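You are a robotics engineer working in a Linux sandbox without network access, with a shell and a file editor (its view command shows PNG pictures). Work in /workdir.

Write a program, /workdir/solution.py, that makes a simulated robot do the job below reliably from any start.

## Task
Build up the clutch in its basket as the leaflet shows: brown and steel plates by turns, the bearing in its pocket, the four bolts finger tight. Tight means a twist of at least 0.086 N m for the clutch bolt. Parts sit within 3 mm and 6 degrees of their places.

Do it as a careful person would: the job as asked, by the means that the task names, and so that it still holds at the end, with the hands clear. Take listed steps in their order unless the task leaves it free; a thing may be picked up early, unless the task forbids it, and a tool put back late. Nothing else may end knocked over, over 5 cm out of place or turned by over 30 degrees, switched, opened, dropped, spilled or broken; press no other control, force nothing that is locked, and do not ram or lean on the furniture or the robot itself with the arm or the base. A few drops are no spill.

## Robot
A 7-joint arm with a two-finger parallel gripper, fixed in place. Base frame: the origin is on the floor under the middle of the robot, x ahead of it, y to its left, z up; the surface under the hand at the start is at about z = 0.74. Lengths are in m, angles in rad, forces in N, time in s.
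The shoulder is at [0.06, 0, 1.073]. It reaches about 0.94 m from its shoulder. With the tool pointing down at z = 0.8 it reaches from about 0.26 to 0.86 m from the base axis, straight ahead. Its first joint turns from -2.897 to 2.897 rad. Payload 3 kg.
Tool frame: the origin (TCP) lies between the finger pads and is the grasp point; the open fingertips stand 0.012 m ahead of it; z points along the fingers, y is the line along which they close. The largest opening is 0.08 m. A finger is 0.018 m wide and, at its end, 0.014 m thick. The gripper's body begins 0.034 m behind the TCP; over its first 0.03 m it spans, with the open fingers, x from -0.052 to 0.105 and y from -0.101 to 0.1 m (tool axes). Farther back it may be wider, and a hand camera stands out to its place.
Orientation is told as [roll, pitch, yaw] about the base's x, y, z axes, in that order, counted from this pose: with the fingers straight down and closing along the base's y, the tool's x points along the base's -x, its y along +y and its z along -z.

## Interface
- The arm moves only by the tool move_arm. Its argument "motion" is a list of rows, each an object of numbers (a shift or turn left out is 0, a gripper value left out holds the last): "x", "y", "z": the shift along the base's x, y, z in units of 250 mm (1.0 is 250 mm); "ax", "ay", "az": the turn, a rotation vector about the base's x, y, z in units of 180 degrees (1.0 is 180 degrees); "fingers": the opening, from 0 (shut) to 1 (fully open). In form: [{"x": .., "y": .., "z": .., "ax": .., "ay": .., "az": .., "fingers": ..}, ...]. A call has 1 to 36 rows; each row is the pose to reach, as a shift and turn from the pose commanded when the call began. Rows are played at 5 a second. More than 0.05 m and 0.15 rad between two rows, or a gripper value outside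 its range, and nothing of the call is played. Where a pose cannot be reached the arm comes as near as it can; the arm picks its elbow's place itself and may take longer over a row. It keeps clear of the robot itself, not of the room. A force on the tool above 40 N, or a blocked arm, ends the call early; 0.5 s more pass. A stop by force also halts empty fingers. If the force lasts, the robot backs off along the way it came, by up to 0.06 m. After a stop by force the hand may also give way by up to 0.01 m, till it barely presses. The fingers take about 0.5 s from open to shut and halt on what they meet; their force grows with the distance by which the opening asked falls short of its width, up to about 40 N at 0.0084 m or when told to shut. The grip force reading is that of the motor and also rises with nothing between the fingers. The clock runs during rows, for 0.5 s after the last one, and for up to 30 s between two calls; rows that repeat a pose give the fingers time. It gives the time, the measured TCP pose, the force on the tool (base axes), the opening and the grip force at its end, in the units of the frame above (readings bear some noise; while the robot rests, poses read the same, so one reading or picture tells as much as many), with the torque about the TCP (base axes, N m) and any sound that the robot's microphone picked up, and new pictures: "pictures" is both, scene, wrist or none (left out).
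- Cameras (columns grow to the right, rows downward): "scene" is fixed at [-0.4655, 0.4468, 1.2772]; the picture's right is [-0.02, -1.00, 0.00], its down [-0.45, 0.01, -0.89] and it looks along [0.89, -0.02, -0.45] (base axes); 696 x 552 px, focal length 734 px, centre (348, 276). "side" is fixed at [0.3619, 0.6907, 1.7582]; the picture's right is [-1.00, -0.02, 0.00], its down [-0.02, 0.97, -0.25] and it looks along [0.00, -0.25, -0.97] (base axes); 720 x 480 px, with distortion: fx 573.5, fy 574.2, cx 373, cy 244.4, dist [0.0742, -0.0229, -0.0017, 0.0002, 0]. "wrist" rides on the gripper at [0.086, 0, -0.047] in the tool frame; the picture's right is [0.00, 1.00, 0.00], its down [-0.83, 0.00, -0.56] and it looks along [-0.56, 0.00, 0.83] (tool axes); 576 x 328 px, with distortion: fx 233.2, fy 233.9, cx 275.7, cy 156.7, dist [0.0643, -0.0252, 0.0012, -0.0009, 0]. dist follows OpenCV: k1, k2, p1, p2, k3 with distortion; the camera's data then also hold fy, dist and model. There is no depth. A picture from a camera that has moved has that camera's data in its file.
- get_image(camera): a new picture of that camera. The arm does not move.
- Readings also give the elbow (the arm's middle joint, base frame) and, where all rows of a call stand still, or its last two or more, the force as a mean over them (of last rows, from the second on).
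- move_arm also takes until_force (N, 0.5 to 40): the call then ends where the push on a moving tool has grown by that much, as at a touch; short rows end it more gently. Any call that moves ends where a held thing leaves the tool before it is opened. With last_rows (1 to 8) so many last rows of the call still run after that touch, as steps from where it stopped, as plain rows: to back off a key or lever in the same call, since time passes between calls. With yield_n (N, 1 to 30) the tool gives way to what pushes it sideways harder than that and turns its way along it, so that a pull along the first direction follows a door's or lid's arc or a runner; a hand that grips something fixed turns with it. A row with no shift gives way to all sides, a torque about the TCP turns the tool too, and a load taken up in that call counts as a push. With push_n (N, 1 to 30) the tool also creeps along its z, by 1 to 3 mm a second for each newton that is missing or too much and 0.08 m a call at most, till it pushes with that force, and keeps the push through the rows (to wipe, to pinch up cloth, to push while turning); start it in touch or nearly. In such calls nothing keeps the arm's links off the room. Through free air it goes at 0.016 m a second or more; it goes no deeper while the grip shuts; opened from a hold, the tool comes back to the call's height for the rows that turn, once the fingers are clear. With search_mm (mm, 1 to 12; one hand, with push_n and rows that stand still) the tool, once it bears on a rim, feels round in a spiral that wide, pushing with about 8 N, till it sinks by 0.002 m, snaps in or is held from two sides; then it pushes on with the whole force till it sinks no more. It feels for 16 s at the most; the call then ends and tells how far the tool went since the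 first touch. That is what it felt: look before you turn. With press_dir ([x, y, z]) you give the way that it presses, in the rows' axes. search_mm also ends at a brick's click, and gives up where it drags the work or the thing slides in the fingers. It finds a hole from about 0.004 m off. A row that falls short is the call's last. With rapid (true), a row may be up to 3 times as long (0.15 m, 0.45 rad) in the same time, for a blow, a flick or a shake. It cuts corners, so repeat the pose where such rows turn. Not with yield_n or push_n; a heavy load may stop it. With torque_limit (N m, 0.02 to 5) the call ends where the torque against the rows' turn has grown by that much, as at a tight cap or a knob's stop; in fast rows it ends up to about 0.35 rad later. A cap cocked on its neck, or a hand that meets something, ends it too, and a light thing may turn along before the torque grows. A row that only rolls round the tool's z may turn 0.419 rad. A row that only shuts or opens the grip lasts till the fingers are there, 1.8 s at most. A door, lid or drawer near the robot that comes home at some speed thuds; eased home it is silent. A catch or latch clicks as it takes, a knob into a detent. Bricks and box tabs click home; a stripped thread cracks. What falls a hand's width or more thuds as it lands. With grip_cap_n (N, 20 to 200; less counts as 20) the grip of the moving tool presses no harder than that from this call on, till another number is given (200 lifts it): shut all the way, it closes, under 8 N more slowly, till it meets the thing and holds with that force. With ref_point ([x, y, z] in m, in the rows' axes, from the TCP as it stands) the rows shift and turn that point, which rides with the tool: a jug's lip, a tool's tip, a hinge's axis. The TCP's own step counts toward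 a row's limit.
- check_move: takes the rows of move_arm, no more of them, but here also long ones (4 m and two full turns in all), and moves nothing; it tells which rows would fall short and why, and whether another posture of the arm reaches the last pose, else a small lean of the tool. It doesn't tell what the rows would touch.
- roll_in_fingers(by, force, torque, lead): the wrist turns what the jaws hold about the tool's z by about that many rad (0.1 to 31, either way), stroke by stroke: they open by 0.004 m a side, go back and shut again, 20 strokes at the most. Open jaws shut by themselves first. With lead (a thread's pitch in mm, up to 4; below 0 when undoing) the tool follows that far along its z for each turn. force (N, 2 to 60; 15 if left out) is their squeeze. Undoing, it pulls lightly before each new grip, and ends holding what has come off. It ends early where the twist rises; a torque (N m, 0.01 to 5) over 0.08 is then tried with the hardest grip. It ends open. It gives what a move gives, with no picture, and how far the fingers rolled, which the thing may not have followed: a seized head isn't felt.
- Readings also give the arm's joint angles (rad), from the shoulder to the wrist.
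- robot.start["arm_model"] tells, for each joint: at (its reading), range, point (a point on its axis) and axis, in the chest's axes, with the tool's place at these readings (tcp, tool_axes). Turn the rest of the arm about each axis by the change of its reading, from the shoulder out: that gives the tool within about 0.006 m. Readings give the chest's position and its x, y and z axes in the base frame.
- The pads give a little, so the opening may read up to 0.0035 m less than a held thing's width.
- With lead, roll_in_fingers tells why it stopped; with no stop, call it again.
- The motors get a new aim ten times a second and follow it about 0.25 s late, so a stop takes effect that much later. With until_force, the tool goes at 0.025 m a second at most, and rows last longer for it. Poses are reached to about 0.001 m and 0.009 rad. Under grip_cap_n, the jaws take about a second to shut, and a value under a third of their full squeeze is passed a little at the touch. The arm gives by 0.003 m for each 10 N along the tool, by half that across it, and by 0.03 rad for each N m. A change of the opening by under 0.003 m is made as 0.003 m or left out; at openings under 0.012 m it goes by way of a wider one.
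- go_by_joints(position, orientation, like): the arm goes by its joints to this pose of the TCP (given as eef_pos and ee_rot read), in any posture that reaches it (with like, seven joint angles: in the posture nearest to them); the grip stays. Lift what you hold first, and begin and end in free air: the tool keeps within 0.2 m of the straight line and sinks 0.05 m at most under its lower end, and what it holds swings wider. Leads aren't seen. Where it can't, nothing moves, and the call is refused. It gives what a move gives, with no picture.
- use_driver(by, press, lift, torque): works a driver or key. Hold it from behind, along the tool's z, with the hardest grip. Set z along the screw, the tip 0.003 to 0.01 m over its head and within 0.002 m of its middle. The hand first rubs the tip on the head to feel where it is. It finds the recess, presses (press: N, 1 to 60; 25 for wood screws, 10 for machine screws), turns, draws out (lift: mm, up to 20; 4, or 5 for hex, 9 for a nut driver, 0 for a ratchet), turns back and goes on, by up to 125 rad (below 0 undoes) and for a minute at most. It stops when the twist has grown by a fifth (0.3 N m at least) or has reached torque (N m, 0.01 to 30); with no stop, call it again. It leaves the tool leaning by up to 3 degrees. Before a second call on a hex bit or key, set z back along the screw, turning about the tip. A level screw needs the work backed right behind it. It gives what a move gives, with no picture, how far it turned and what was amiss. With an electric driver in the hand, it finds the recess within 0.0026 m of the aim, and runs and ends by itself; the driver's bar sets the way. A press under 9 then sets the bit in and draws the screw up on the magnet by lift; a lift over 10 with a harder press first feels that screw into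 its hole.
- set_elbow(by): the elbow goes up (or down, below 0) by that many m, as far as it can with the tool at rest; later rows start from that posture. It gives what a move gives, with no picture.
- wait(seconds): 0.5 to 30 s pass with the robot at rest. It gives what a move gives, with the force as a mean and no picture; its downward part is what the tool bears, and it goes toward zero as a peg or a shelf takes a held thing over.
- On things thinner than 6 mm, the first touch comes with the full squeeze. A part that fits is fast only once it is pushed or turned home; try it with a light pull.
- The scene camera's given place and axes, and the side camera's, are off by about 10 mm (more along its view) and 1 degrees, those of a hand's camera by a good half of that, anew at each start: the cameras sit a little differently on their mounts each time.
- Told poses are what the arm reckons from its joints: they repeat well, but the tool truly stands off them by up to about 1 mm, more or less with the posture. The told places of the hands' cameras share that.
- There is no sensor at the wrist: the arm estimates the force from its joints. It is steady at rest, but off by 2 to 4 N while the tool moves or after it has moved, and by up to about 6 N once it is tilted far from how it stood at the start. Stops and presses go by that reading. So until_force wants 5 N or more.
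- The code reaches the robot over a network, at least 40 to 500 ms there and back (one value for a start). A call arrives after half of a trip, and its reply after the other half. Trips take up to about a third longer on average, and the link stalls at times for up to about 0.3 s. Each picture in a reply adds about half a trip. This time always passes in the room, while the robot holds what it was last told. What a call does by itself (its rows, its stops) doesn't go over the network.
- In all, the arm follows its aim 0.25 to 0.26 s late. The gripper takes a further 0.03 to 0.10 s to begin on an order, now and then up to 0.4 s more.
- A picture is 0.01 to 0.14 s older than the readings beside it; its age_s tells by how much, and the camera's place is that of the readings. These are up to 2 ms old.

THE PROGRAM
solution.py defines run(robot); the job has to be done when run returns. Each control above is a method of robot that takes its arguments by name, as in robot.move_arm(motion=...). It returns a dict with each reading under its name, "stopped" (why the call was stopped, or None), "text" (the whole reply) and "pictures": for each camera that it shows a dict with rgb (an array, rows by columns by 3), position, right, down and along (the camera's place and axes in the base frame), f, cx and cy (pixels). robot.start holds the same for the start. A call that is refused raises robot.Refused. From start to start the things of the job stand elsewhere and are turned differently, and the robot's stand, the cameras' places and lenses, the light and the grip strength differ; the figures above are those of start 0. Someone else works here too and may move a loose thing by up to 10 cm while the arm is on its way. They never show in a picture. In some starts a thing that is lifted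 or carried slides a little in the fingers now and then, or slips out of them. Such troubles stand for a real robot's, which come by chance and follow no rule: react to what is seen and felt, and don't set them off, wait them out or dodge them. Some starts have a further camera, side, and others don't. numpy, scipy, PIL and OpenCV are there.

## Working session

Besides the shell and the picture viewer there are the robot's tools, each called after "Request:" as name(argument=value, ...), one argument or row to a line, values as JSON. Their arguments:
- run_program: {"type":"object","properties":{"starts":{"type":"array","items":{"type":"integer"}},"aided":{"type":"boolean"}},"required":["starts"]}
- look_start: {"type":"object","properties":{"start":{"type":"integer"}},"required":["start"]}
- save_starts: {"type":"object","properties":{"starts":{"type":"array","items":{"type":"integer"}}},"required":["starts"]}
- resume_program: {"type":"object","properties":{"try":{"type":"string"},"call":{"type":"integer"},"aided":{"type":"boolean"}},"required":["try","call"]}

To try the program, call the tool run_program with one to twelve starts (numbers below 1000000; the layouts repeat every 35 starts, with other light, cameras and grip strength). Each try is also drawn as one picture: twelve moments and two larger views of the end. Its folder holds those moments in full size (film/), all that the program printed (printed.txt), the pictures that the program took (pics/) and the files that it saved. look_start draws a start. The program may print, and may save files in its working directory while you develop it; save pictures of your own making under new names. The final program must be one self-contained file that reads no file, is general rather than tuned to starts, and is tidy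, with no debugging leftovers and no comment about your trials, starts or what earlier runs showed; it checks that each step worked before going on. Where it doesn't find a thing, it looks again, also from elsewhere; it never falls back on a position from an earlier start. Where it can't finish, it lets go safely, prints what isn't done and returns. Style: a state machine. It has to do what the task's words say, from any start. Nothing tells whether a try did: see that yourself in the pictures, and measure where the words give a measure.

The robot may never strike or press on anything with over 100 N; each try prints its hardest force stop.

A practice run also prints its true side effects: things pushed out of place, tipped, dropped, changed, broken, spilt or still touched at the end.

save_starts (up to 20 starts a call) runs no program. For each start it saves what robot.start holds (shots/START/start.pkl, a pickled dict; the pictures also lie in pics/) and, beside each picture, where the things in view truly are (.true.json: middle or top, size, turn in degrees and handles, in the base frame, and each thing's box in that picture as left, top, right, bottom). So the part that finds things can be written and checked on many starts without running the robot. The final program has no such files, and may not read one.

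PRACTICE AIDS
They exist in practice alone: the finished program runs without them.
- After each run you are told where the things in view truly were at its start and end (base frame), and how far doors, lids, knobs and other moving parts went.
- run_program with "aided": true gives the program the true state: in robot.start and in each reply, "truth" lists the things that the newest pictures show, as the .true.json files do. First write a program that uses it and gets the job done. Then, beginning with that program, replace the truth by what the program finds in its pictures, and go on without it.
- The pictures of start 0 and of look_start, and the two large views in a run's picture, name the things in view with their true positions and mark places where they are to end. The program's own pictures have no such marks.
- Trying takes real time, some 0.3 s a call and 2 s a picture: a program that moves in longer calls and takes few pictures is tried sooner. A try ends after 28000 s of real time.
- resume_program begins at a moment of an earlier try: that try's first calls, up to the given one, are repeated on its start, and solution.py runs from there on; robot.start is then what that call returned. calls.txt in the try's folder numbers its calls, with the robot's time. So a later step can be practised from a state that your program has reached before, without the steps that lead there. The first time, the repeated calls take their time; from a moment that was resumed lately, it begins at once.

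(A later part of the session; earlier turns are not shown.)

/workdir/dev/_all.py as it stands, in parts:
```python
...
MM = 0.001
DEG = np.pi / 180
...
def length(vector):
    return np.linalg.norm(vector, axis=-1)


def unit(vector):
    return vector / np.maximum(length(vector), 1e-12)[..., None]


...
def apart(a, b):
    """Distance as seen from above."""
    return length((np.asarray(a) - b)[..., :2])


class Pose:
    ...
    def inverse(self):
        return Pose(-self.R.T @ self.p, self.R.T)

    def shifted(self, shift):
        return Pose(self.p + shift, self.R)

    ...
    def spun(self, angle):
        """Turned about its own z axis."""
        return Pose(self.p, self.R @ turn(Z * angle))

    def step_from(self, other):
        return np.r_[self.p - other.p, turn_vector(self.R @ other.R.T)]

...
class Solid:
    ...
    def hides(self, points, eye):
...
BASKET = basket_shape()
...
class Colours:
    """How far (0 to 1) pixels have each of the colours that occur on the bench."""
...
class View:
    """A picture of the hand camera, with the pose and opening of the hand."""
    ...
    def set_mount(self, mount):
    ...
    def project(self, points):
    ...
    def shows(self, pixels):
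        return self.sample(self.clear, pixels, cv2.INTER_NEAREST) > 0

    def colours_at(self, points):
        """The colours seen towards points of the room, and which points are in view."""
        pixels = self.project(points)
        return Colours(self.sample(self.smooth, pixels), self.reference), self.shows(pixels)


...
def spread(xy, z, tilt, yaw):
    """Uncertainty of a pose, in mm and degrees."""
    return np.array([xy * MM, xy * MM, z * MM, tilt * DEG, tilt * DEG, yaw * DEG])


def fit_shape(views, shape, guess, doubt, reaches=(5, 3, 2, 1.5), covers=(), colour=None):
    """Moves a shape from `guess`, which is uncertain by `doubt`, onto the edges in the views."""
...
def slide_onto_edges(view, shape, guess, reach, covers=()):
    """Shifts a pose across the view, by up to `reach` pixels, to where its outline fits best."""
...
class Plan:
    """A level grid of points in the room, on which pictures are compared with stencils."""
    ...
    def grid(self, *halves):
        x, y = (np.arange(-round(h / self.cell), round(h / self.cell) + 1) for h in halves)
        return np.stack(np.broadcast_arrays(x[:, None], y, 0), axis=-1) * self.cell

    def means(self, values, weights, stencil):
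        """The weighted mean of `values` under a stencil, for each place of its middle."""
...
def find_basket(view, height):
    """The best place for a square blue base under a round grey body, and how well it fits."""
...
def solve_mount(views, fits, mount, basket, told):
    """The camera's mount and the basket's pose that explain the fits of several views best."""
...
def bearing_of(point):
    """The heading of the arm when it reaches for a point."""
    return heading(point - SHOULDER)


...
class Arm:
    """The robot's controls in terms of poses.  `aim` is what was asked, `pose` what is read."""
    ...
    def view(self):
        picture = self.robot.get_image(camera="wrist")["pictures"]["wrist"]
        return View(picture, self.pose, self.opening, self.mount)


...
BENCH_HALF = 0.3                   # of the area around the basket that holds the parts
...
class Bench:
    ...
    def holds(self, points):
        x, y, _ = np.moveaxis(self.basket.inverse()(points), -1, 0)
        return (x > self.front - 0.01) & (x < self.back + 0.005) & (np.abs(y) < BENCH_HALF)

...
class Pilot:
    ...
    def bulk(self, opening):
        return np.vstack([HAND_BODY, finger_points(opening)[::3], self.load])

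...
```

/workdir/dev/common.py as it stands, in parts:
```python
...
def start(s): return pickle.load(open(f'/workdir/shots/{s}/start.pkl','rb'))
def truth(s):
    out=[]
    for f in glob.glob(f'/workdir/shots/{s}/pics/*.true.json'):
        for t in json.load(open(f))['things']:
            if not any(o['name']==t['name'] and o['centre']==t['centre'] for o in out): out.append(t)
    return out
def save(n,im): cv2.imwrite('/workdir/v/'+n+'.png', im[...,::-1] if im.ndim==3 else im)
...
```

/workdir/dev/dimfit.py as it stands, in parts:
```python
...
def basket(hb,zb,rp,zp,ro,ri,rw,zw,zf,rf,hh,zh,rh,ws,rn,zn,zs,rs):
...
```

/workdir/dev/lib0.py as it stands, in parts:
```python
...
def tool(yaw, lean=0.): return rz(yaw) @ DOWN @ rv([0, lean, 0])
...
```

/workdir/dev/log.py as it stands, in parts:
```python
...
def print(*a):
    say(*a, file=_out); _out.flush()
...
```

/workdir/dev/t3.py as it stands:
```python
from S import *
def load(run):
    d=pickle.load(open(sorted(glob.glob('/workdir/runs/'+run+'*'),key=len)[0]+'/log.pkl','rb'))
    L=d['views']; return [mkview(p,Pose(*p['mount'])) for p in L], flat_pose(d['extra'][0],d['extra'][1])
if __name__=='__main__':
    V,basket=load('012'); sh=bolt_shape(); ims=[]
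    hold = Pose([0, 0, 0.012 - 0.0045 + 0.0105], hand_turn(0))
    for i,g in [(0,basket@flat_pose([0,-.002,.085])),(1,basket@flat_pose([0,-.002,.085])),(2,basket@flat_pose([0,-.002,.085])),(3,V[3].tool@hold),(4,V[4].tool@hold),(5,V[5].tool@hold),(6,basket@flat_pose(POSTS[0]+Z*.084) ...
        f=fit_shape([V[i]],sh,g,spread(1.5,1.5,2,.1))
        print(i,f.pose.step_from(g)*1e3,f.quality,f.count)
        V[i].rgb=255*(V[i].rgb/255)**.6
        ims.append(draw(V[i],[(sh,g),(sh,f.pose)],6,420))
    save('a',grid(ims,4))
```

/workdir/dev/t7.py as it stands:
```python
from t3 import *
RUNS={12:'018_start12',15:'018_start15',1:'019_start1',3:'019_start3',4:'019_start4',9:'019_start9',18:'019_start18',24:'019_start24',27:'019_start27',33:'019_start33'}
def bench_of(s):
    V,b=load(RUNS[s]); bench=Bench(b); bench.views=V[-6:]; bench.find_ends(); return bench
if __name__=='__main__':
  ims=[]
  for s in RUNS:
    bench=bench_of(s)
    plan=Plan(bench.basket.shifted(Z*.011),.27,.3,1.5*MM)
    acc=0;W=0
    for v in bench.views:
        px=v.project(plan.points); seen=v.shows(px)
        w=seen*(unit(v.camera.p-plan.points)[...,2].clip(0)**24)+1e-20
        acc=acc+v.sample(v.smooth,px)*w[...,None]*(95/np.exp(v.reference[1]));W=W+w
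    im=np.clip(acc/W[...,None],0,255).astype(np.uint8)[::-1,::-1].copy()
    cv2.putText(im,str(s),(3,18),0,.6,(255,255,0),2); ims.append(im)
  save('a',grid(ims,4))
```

View /workdir/v/a.png

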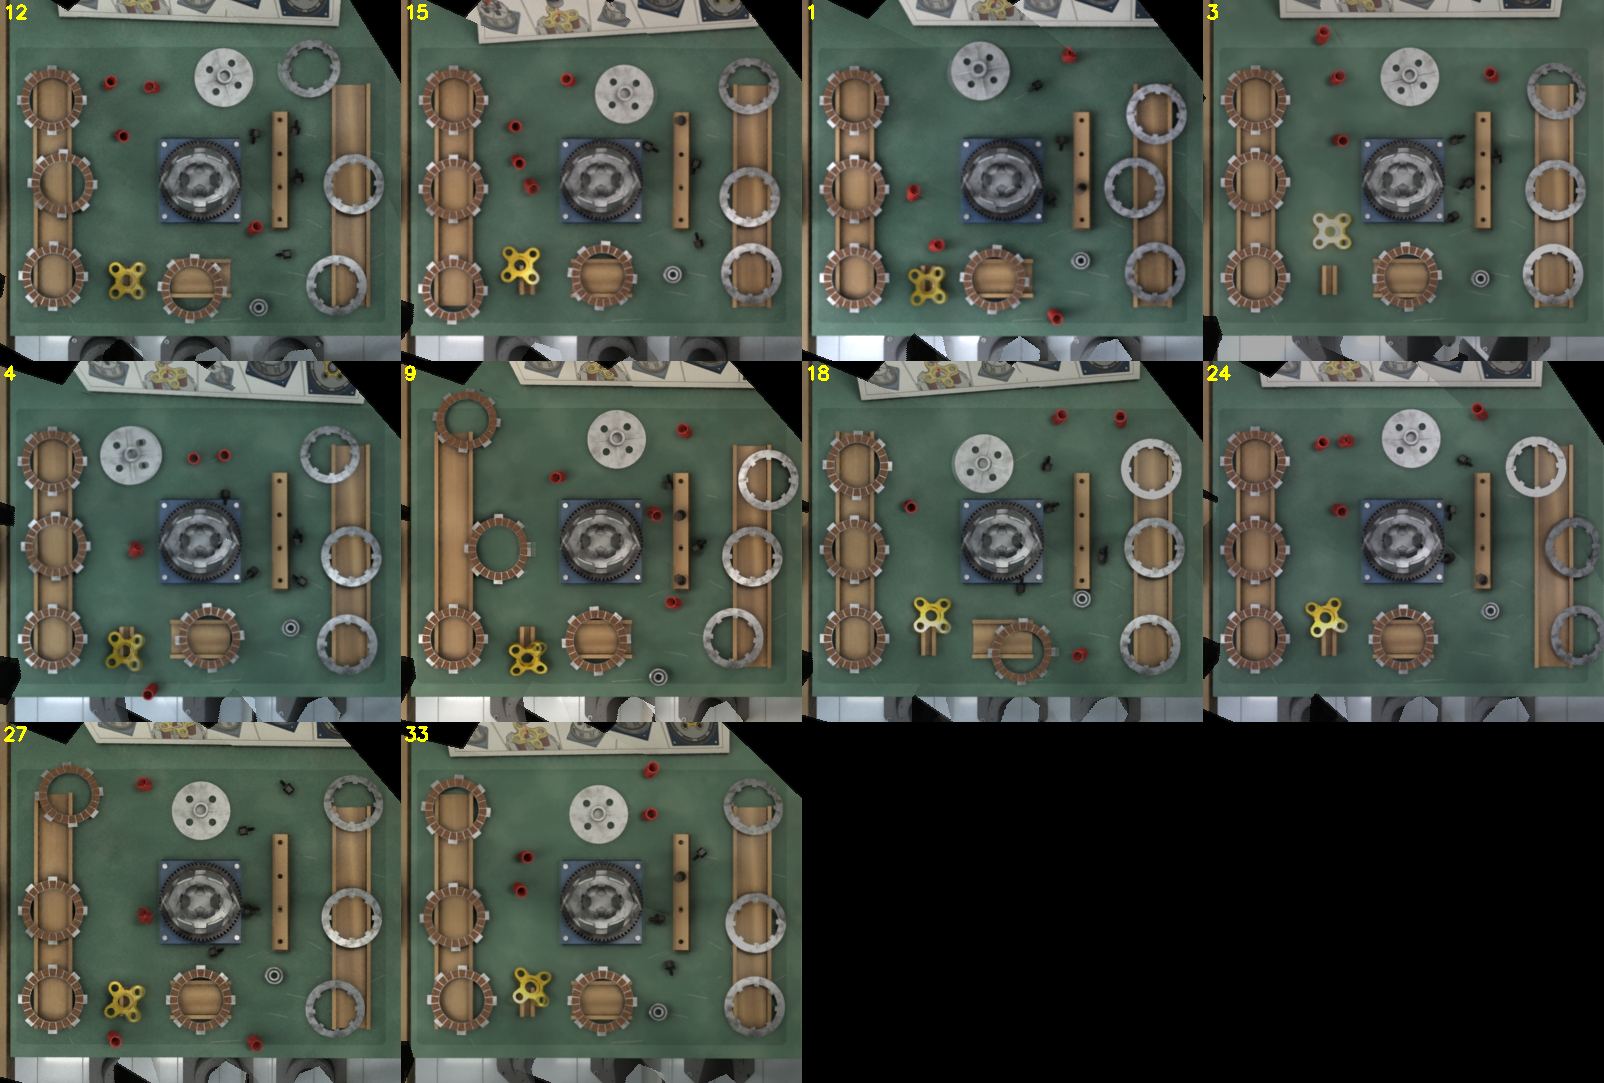

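```bash
cd /workdir/dev; cat > t8.py <<'E'
from t7 import *
import time
K={'friction plate':(Colours.brown,33.4,45.8,11,4),'steel plate':(Colours.grey,33,45,10,3),'pressure plate':(Colours.grey,0,45,5,1),'clutch spring':(Colours.red,0,8.3,12,4),
'lifter plate':(Colours.gold,9,28,10,1),'release bearing':(Colours.grey,0,13,8,1),'clutch bolt':(Colours.black,0,7,7,4)}
def spot(bench,views,colour,ri,ro,h):
    plan=Plan(bench.basket.shifted(Z*h),BENCH_HALF,BENCH_HALF,1.5*MM)
    r=length(plan.grid(ro+.012,ro+.012)); face=(r>=ri)&(r<=ro); gap=np.maximum(ri-r,r-ro); around=(gap>2*MM)&(gap<10*MM)
    tot=W=0
    for v in views:
        c,seen=v.colours_at(plan.points)
        seen=seen&(length(plan.local)>.058)
        like=colour(c)
        w=plan.means(np.ones_like(like),seen,face)**4*unit(v.camera.p-plan.points)[...,2]**6
        tot=tot+w*(plan.means(like,seen,face)-plan.means(like,seen,around));W=W+w
    score=tot/(W+1e-3)*bench.holds(plan.points)
    pk=(score==ndimage.maximum_filter(score,int(1.2*ro/plan.cell)*1+5))&(score>.05)
    o=np.argsort(-score[pk]); return score[pk][o],plan.points[pk][o]
if __name__=='__main__':
 B={s:bench_of(s) for s in RUNS}
 for name,(colour,ri,ro,h,n) in K.items():
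  print(name)
  for s in RUNS:
    bench=B[s];T=[np.array(t['centre']) for t in truth(s) if t['name']==name]
    t0=time.time();sc,P=spot(bench,bench.views,colour,ri*MM,ro*MM,h*MM)
    print('  ',s,' '.join('%.2f%s'%(a,'(%d)'%(d*1e3) if d<.02 else '[%d,%d]'%tuple(bench.basket.inverse()(p)[:2]*1e3)) for a,p in zip(sc[:n+2],P) for d in [min(apart(p,t) for t in T)]))
 print(time.time()-t0)
E
python3 t8.py
```

```text
friction plate
   12 0.53(1) 0.42(2) 0.41(0) 0.35(1) 0.24[10,-234] 0.21[-94,-210]
   15 0.52(0) 0.43(1) 0.40(3) 0.32(1) 0.23[-41,-219] 0.23[-122,-222]
   1 0.50(2) 0.46(1) 0.43(1) 0.35(1) 0.21[-121,-232] 0.21[82,-232]
   3 0.45(1) 0.43(2) 0.35(1) 0.31(2) 0.22[-124,-220] 0.21[-30,-232]
   4 0.46(1) 0.45(2) 0.37(1) 0.36(2) 0.24[232,258] 0.22[-138,-217]
   9 0.63(1) 0.62(0) 0.52(1) 0.38(1) 0.36[235,257] 0.22[117,205]
   18 0.56(0) 0.41(3) 0.35(2) 0.32(1) 0.24[244,257] 0.24[7,-232]
   24 0.51(1) 0.41(2) 0.40(1) 0.34(2) 0.29[-141,-283] 0.21[-10,-277]
   27 0.60(2) 0.50(1) 0.38(0) 0.32(1) 0.25[243,257] 0.24[64,-211]
   33 0.50(1) 0.50(0) 0.44(0) 0.31(1) 0.24[57,-241] 0.24[-13,-235]
steel plate
   12 0.96(1) 0.95(1) 0.85(2) 0.63[154,-36] 0.19[-18,-22]
   15 0.95(0) 0.94(1) 0.87(1) 0.60[129,-34] 0.25[-80,-273]
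   1 0.96(0) 0.96(0) 0.95(0) 0.62[164,33] 0.18[-82,-178]
   3 0.96(0) 0.96(0) 0.81(0) 0.64[155,-8] 0.20[-78,-268]
   4 0.96(0) 0.96(0) 0.87(1) 0.62[129,105] 0.21[-205,-276]
   9 0.95(0) 0.95(0) 0.94(1) 0.60[153,-23] 0.27[26,-283]
   18 0.95(0) 0.94(0) 0.94(1) 0.61[116,28] 0.25[51,-272]
   24 0.94(1) 0.83(0) 0.75(0) 0.63[154,-12] 0.26[-71,-294]
   27 0.93(0) 0.87(1) 0.84(1) 0.61[138,0] 0.18[-86,-193]
   33 0.93(1) 0.92(2) 0.82(1) 0.60[132,4] 0.22[-94,-271]
pressure plate
   12 0.94(1) 0.47[169,-166] 0.39[-159,-204]
   15 0.95(1) 0.49[142,-222] 0.40[-251,-102]
   1 0.93(1) 0.42[100,-232] 0.39[-249,-100]
   3 0.96(0) 0.50[-251,36] 0.47[135,-231]
   4 0.96(0) 0.48[130,-195] 0.38[-155,-222]
   9 0.94(1) 0.40[92,-252] 0.40[-145,-197]
   18 0.96(0) 0.41[109,-223] 0.40[244,158]
   24 0.96(1) 0.42[112,-199] 0.42[-141,-264]
   27 0.94(0) 0.47[150,-231] 0.45[-160,-202]
   33 0.96(0) 0.47[145,-229] 0.38[-251,240]
clutch spring
   12 0.88(0) 0.87(0) 0.87(2) 0.87(1)
   15 0.88(0) 0.86(0) 0.85(0) 0.80(1)
   1 0.89(0) 0.86(1) 0.84(1) 0.82(0)
   3 0.91(1) 0.88(0) 0.87(0) 0.79(1)
   4 0.86(2) 0.80(0) 0.76(1) 0.74(0)
   9 0.87(1) 0.87(0) 0.86(1) 0.81(0)
   18 0.88(1) 0.86(0) 0.85(1) 0.83(1)
   24 0.90(1) 0.88(1) 0.85(0) 0.84(3)
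   27 0.85(0) 0.85(0) 0.82(1) 0.80(1)
   33 0.89(0) 0.83(0) 0.83(1) 0.81(0)
lifter plate
   12 0.40(8) 0.09[79,-118] 0.08[252,99]
   15 0.57(0) 0.21[232,60] 0.06[-49,-118]
   1 0.40(9) 0.10[242,13] 0.06[243,-13]
   3 0.35(2) 0.10[256,65] 0.08[79,-122]
   4 0.45(4) 0.19[232,52] 0.07[-49,-123]
   9 0.60(0) 0.21[246,6] 0.09[77,-120]
   18 0.52(3) 0.26[244,93] 0.09[77,-119]
   24 0.51(1) 0.15[244,96] 0.06[-49,-122]
   27 0.43(1) 0.09[247,40] 0.09[79,-119]
   33 0.54(1) 0.21[234,110] 0.09[78,-122]
release bearing
   12 0.72(1) 0.59[244,-196] 0.59[-48,-48]
   15 0.86(0) 0.64[219,172] 0.52[-247,270]
   1 0.88(0) 0.54[-246,109] 0.51[243,-23]
   3 0.82(0) 0.56[256,-223] 0.50[-249,-119]
   4 0.84(0) 0.67[220,-240] 0.49[-247,268]
   9 0.74(0) 0.54[244,-28] 0.52[244,-216]
   18 0.81(0) 0.61[226,202] 0.52[-47,-48]
   24 0.86(0) 0.79[244,201] 0.59[244,-196]
   27 0.83(1) 0.55[-246,115] 0.52[246,-214]
   33 0.80[231,217] 0.74(0) 0.55[234,-179]
clutch bolt
   12 0.75[75,-141] 0.70[68,-82] 0.68(4) 0.65[-244,162] 0.64(4) 0.59[-243,127]
   15 0.80(4) 0.77(4) 0.75[49,-72] 0.66[-242,149] 0.45[90,-117] 0.41[55,-19]
   1 0.79[59,-89] 0.79[142,-52] 0.74[-244,142] 0.71(4) 0.64[-243,-40] 0.49[-244,-10]
   3 0.85(5) 0.83(4) 0.82[59,-77] 0.71[30,-139] 0.43[-244,-11] 0.41[-16,-56]
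   4 0.81(5) 0.78[1,-144] 0.73[70,-37] 0.69(4) 0.58[229,-186] 0.57[-242,288]
   9 0.75(5) 0.67[83,-100] 0.47[-243,-22] 0.47[-243,-33] 0.46[-247,118] 0.43[37,-113]
   18 0.81[112,-67] 0.79[47,-70] 0.75(4) 0.72(5) 0.63[-243,286] 0.54[-243,155]
   24 0.76(6) 0.73[46,-72] 0.71[123,-89] 0.67[-242,165] 0.58[-243,-43] 0.46[-242,285]
   27 0.76[-243,139] 0.74(3) 0.67[107,-66] 0.66(5) 0.66[172,-130] 0.48[-243,-58]
   33 0.81(4) 0.77(5) 0.60[73,-148] 0.57[-250,286] 0.47[-244,-223] 0.44[36,-113]
0.3742387294769287
```

```bash
cd /workdir/dev; cat > t9.py <<'E'
from t8 import *
ims=[]
for s in RUNS:
    bench=bench_of(s); V,_=load(RUNS[s]); m=V[-1].tool.inverse()@V[-1].camera
    for v in V: v.set_mount(m)
    sc,P=spot(bench,bench.views,Colours.black,0,7*MM,7*MM)
    for a,p in zip(sc[:8],P):
        l=bench.basket.inverse()(p)
        if a>.4 and np.abs(l[:2]).max()<.083 and length(l[:2])>.062:
            c=[v for v in V[-13:] if v.shows(v.project(p[None]))[0] and not any(x.hides(p[None],v.camera.p)[0] for x in bench.bulk[1:])]
            v=min(c,key=lambda v:length(v.camera.p-p)*(2-unit(v.camera.p-p)[2])**2)
            im=cv2.getRectSubPix(v.rgb,(64,64),tuple(map(float,v.project(p))))
            im=np.clip(255*(up(im,4.5).clip(0)/255*95/np.exp(v.reference[1]))**.6,0,255).astype(np.uint8)
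            cv2.putText(im,'%d %d,%d'%(s,l[0]*1e3,l[1]*1e3),(3,18),0,.6,(255,255,0),2); ims.append(im)
save('a',grid(ims,6))
E
python3 t9.py
```

```text
(no output)
```

View /workdir/v/a.png

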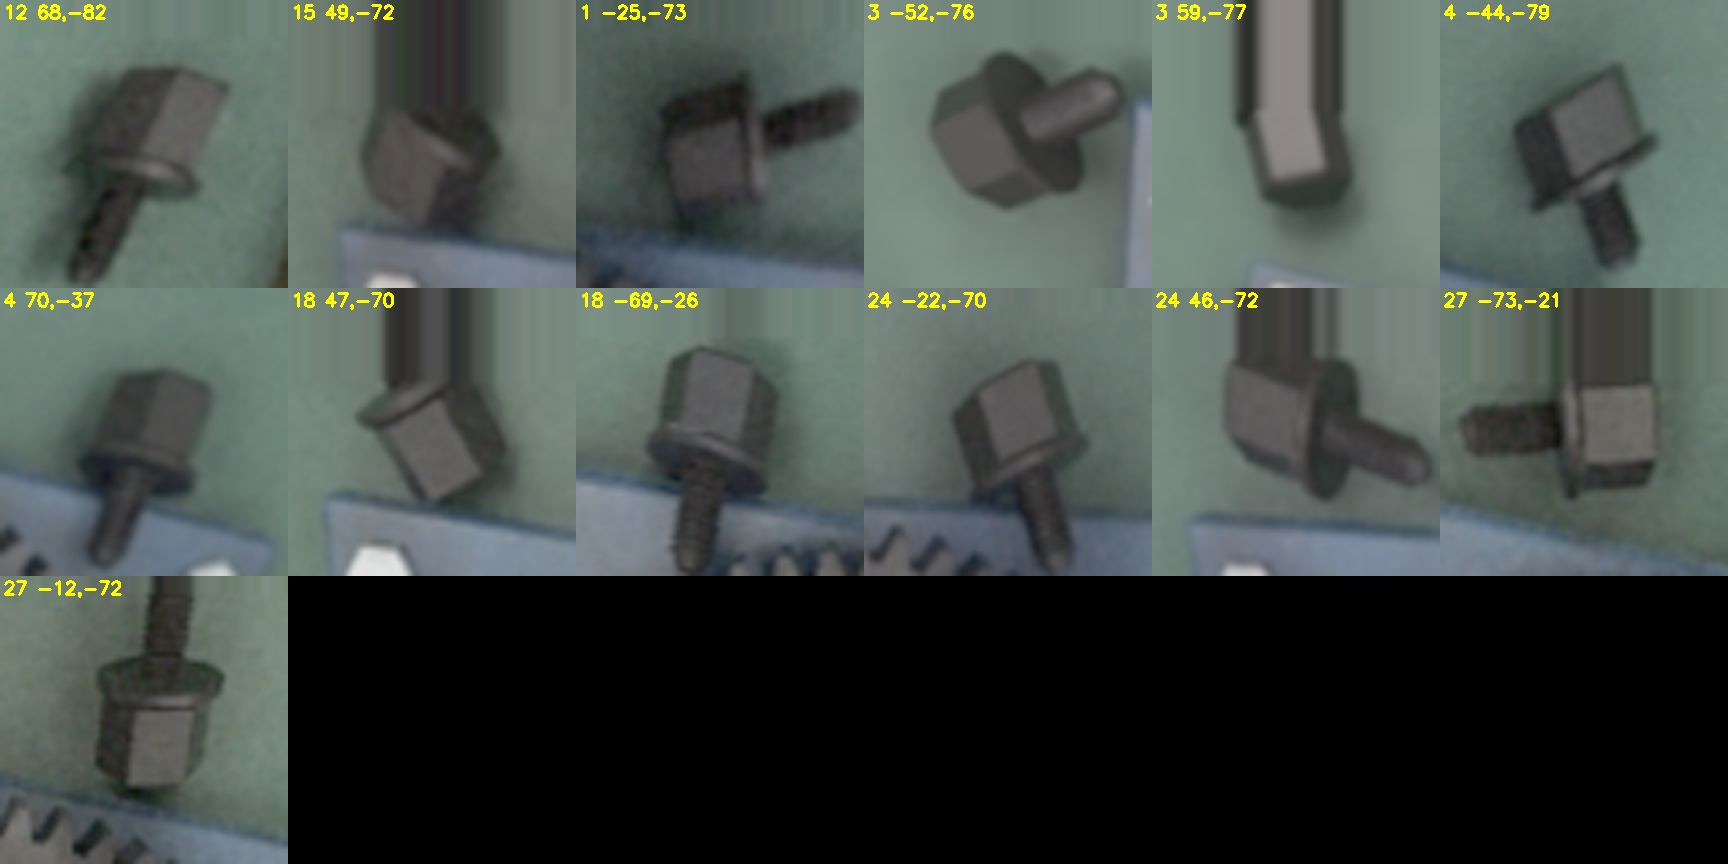

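```bash
cd /workdir/dev; cat > t10.py <<'E'
from t7 import *
import time
def fit_basket(view,basket,first):
    guesses=[basket.shifted(view.camera.axis*d*MM) for d in ((-12,0,12) if first else (0,))]
    return max((fit_shape([view],BASKET,slide_onto_edges(view,BASKET,g,36 if first else 12),spread(6,6,1,2),(7,5,3,2,1.5)) for g in guesses),key=lambda f:f.quality)
for s in RUNS:
    V,b=load(RUNS[s]); st=start(s)
    class R: start=st
    arm=Arm(R); told=arm.mount
    v=View(st['pictures']['wrist'],arm.pose,arm.opening,told)
    sc,basket=find_basket(v,.74)
    if sc<.15:
        V[0].set_mount(told); sc,basket=find_basket(V[0],.74); V=V[1:]
    basket=basket.spun(np.round((bearing_of(basket.p)-basket.yaw)/(90*DEG))*90*DEG)
    views=[];fits=[];mount=told;out=[];t0=time.time()
    for v in (V[:2]+V[-11:-6]):
        v.set_mount(mount); f=fit_basket(v,basket,len(views)<3); out.append('%.2f(%.0f)'%(f.quality,length(f.pose.p-basket.p)*1e3))
        if f.quality>.3:
            views.append(v);fits.append(f);mount,basket=solve_mount(views,fits,mount,basket,told)
    print(s,'%.2f'%sc,*out,basket.step_from(b)[:3]*1e3,mount.step_from(told)*1e3,'%.1fs'%(time.time()-t0))
E
python3 t10.py
```

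```text
12 0.27 0.72(3) 0.64(5) 0.62(0) 0.72(1) 0.71(0) 0.57(0) 0.70(0) [-0.  0.  0.] [-2.76 -1.81  1.85  7.66 -1.31 -2.28] 0.9s
15 0.12 0.00(12) 0.62(6) 0.63(4) 0.63(2) 0.73(11) 0.55(0) 0.70(1) [ 0.05 -0.09 -0.1 ] [ 4.07 -5.83  4.74 -0.25  0.97 11.8 ] 0.8s
1 0.34 0.59(14) 0.55(6) 0.60(0) 0.57(0) 0.72(0) 0.54(0) 0.67(0) [0. 0. 0.] [-0.86  3.81  0.41 -9.6  -8.98 -2.29] 0.8s
3 0.37 0.72(8) 0.66(3) 0.62(0) 0.69(2) 0.72(0) 0.57(0) 0.68(0) [0. 0. 0.] [-0.78 -2.56  5.35  6.33  1.78 -4.08] 0.8s
4 0.15 0.69(14) 0.59(5) 0.63(0) 0.63(2) 0.72(0) 0.54(0) 0.66(0) [0. 0. 0.] [ 2.93  1.59 -8.79  4.15  2.    0.31] 0.8s
9 0.35 0.76(14) 0.67(5) 0.63(1) 0.70(0) 0.71(0) 0.55(0) 0.71(1) [0. 0. 0.] [  3.12  -0.47  -1.59  -7.   -20.11   5.81] 0.8s
18 0.32 0.72(14) 0.65(10) 0.60(0) 0.73(2) 0.73(0) 0.57(1) 0.72(0) [0. 0. 0.] [ 5.58  3.55 -7.43  1.25  2.05 -5.31] 0.8s
24 0.40 0.72(26) 0.67(8) 0.64(0) 0.66(3) 0.71(0) 0.54(1) 0.70(0) [ 0.08  0.07 -0.04] [ 6.25 -2.2  -9.92 -8.91 -8.81  2.21] 0.8s
27 0.33 0.75(13) 0.65(8) 0.65(0) 0.72(2) 0.71(0) 0.57(0) 0.69(0) [ 0. -0.  0.] [ -4.43   4.85   6.53 -10.55  -5.24   8.04] 0.8s
33 0.25 0.72(11) 0.64(3) 0.63(0) 0.73(2) 0.72(0) 0.55(1) 0.67(0) [-0.17  0.26  0.14] [ 0.93  1.44  6.12  6.38  2.05 -5.19] 0.8s
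```

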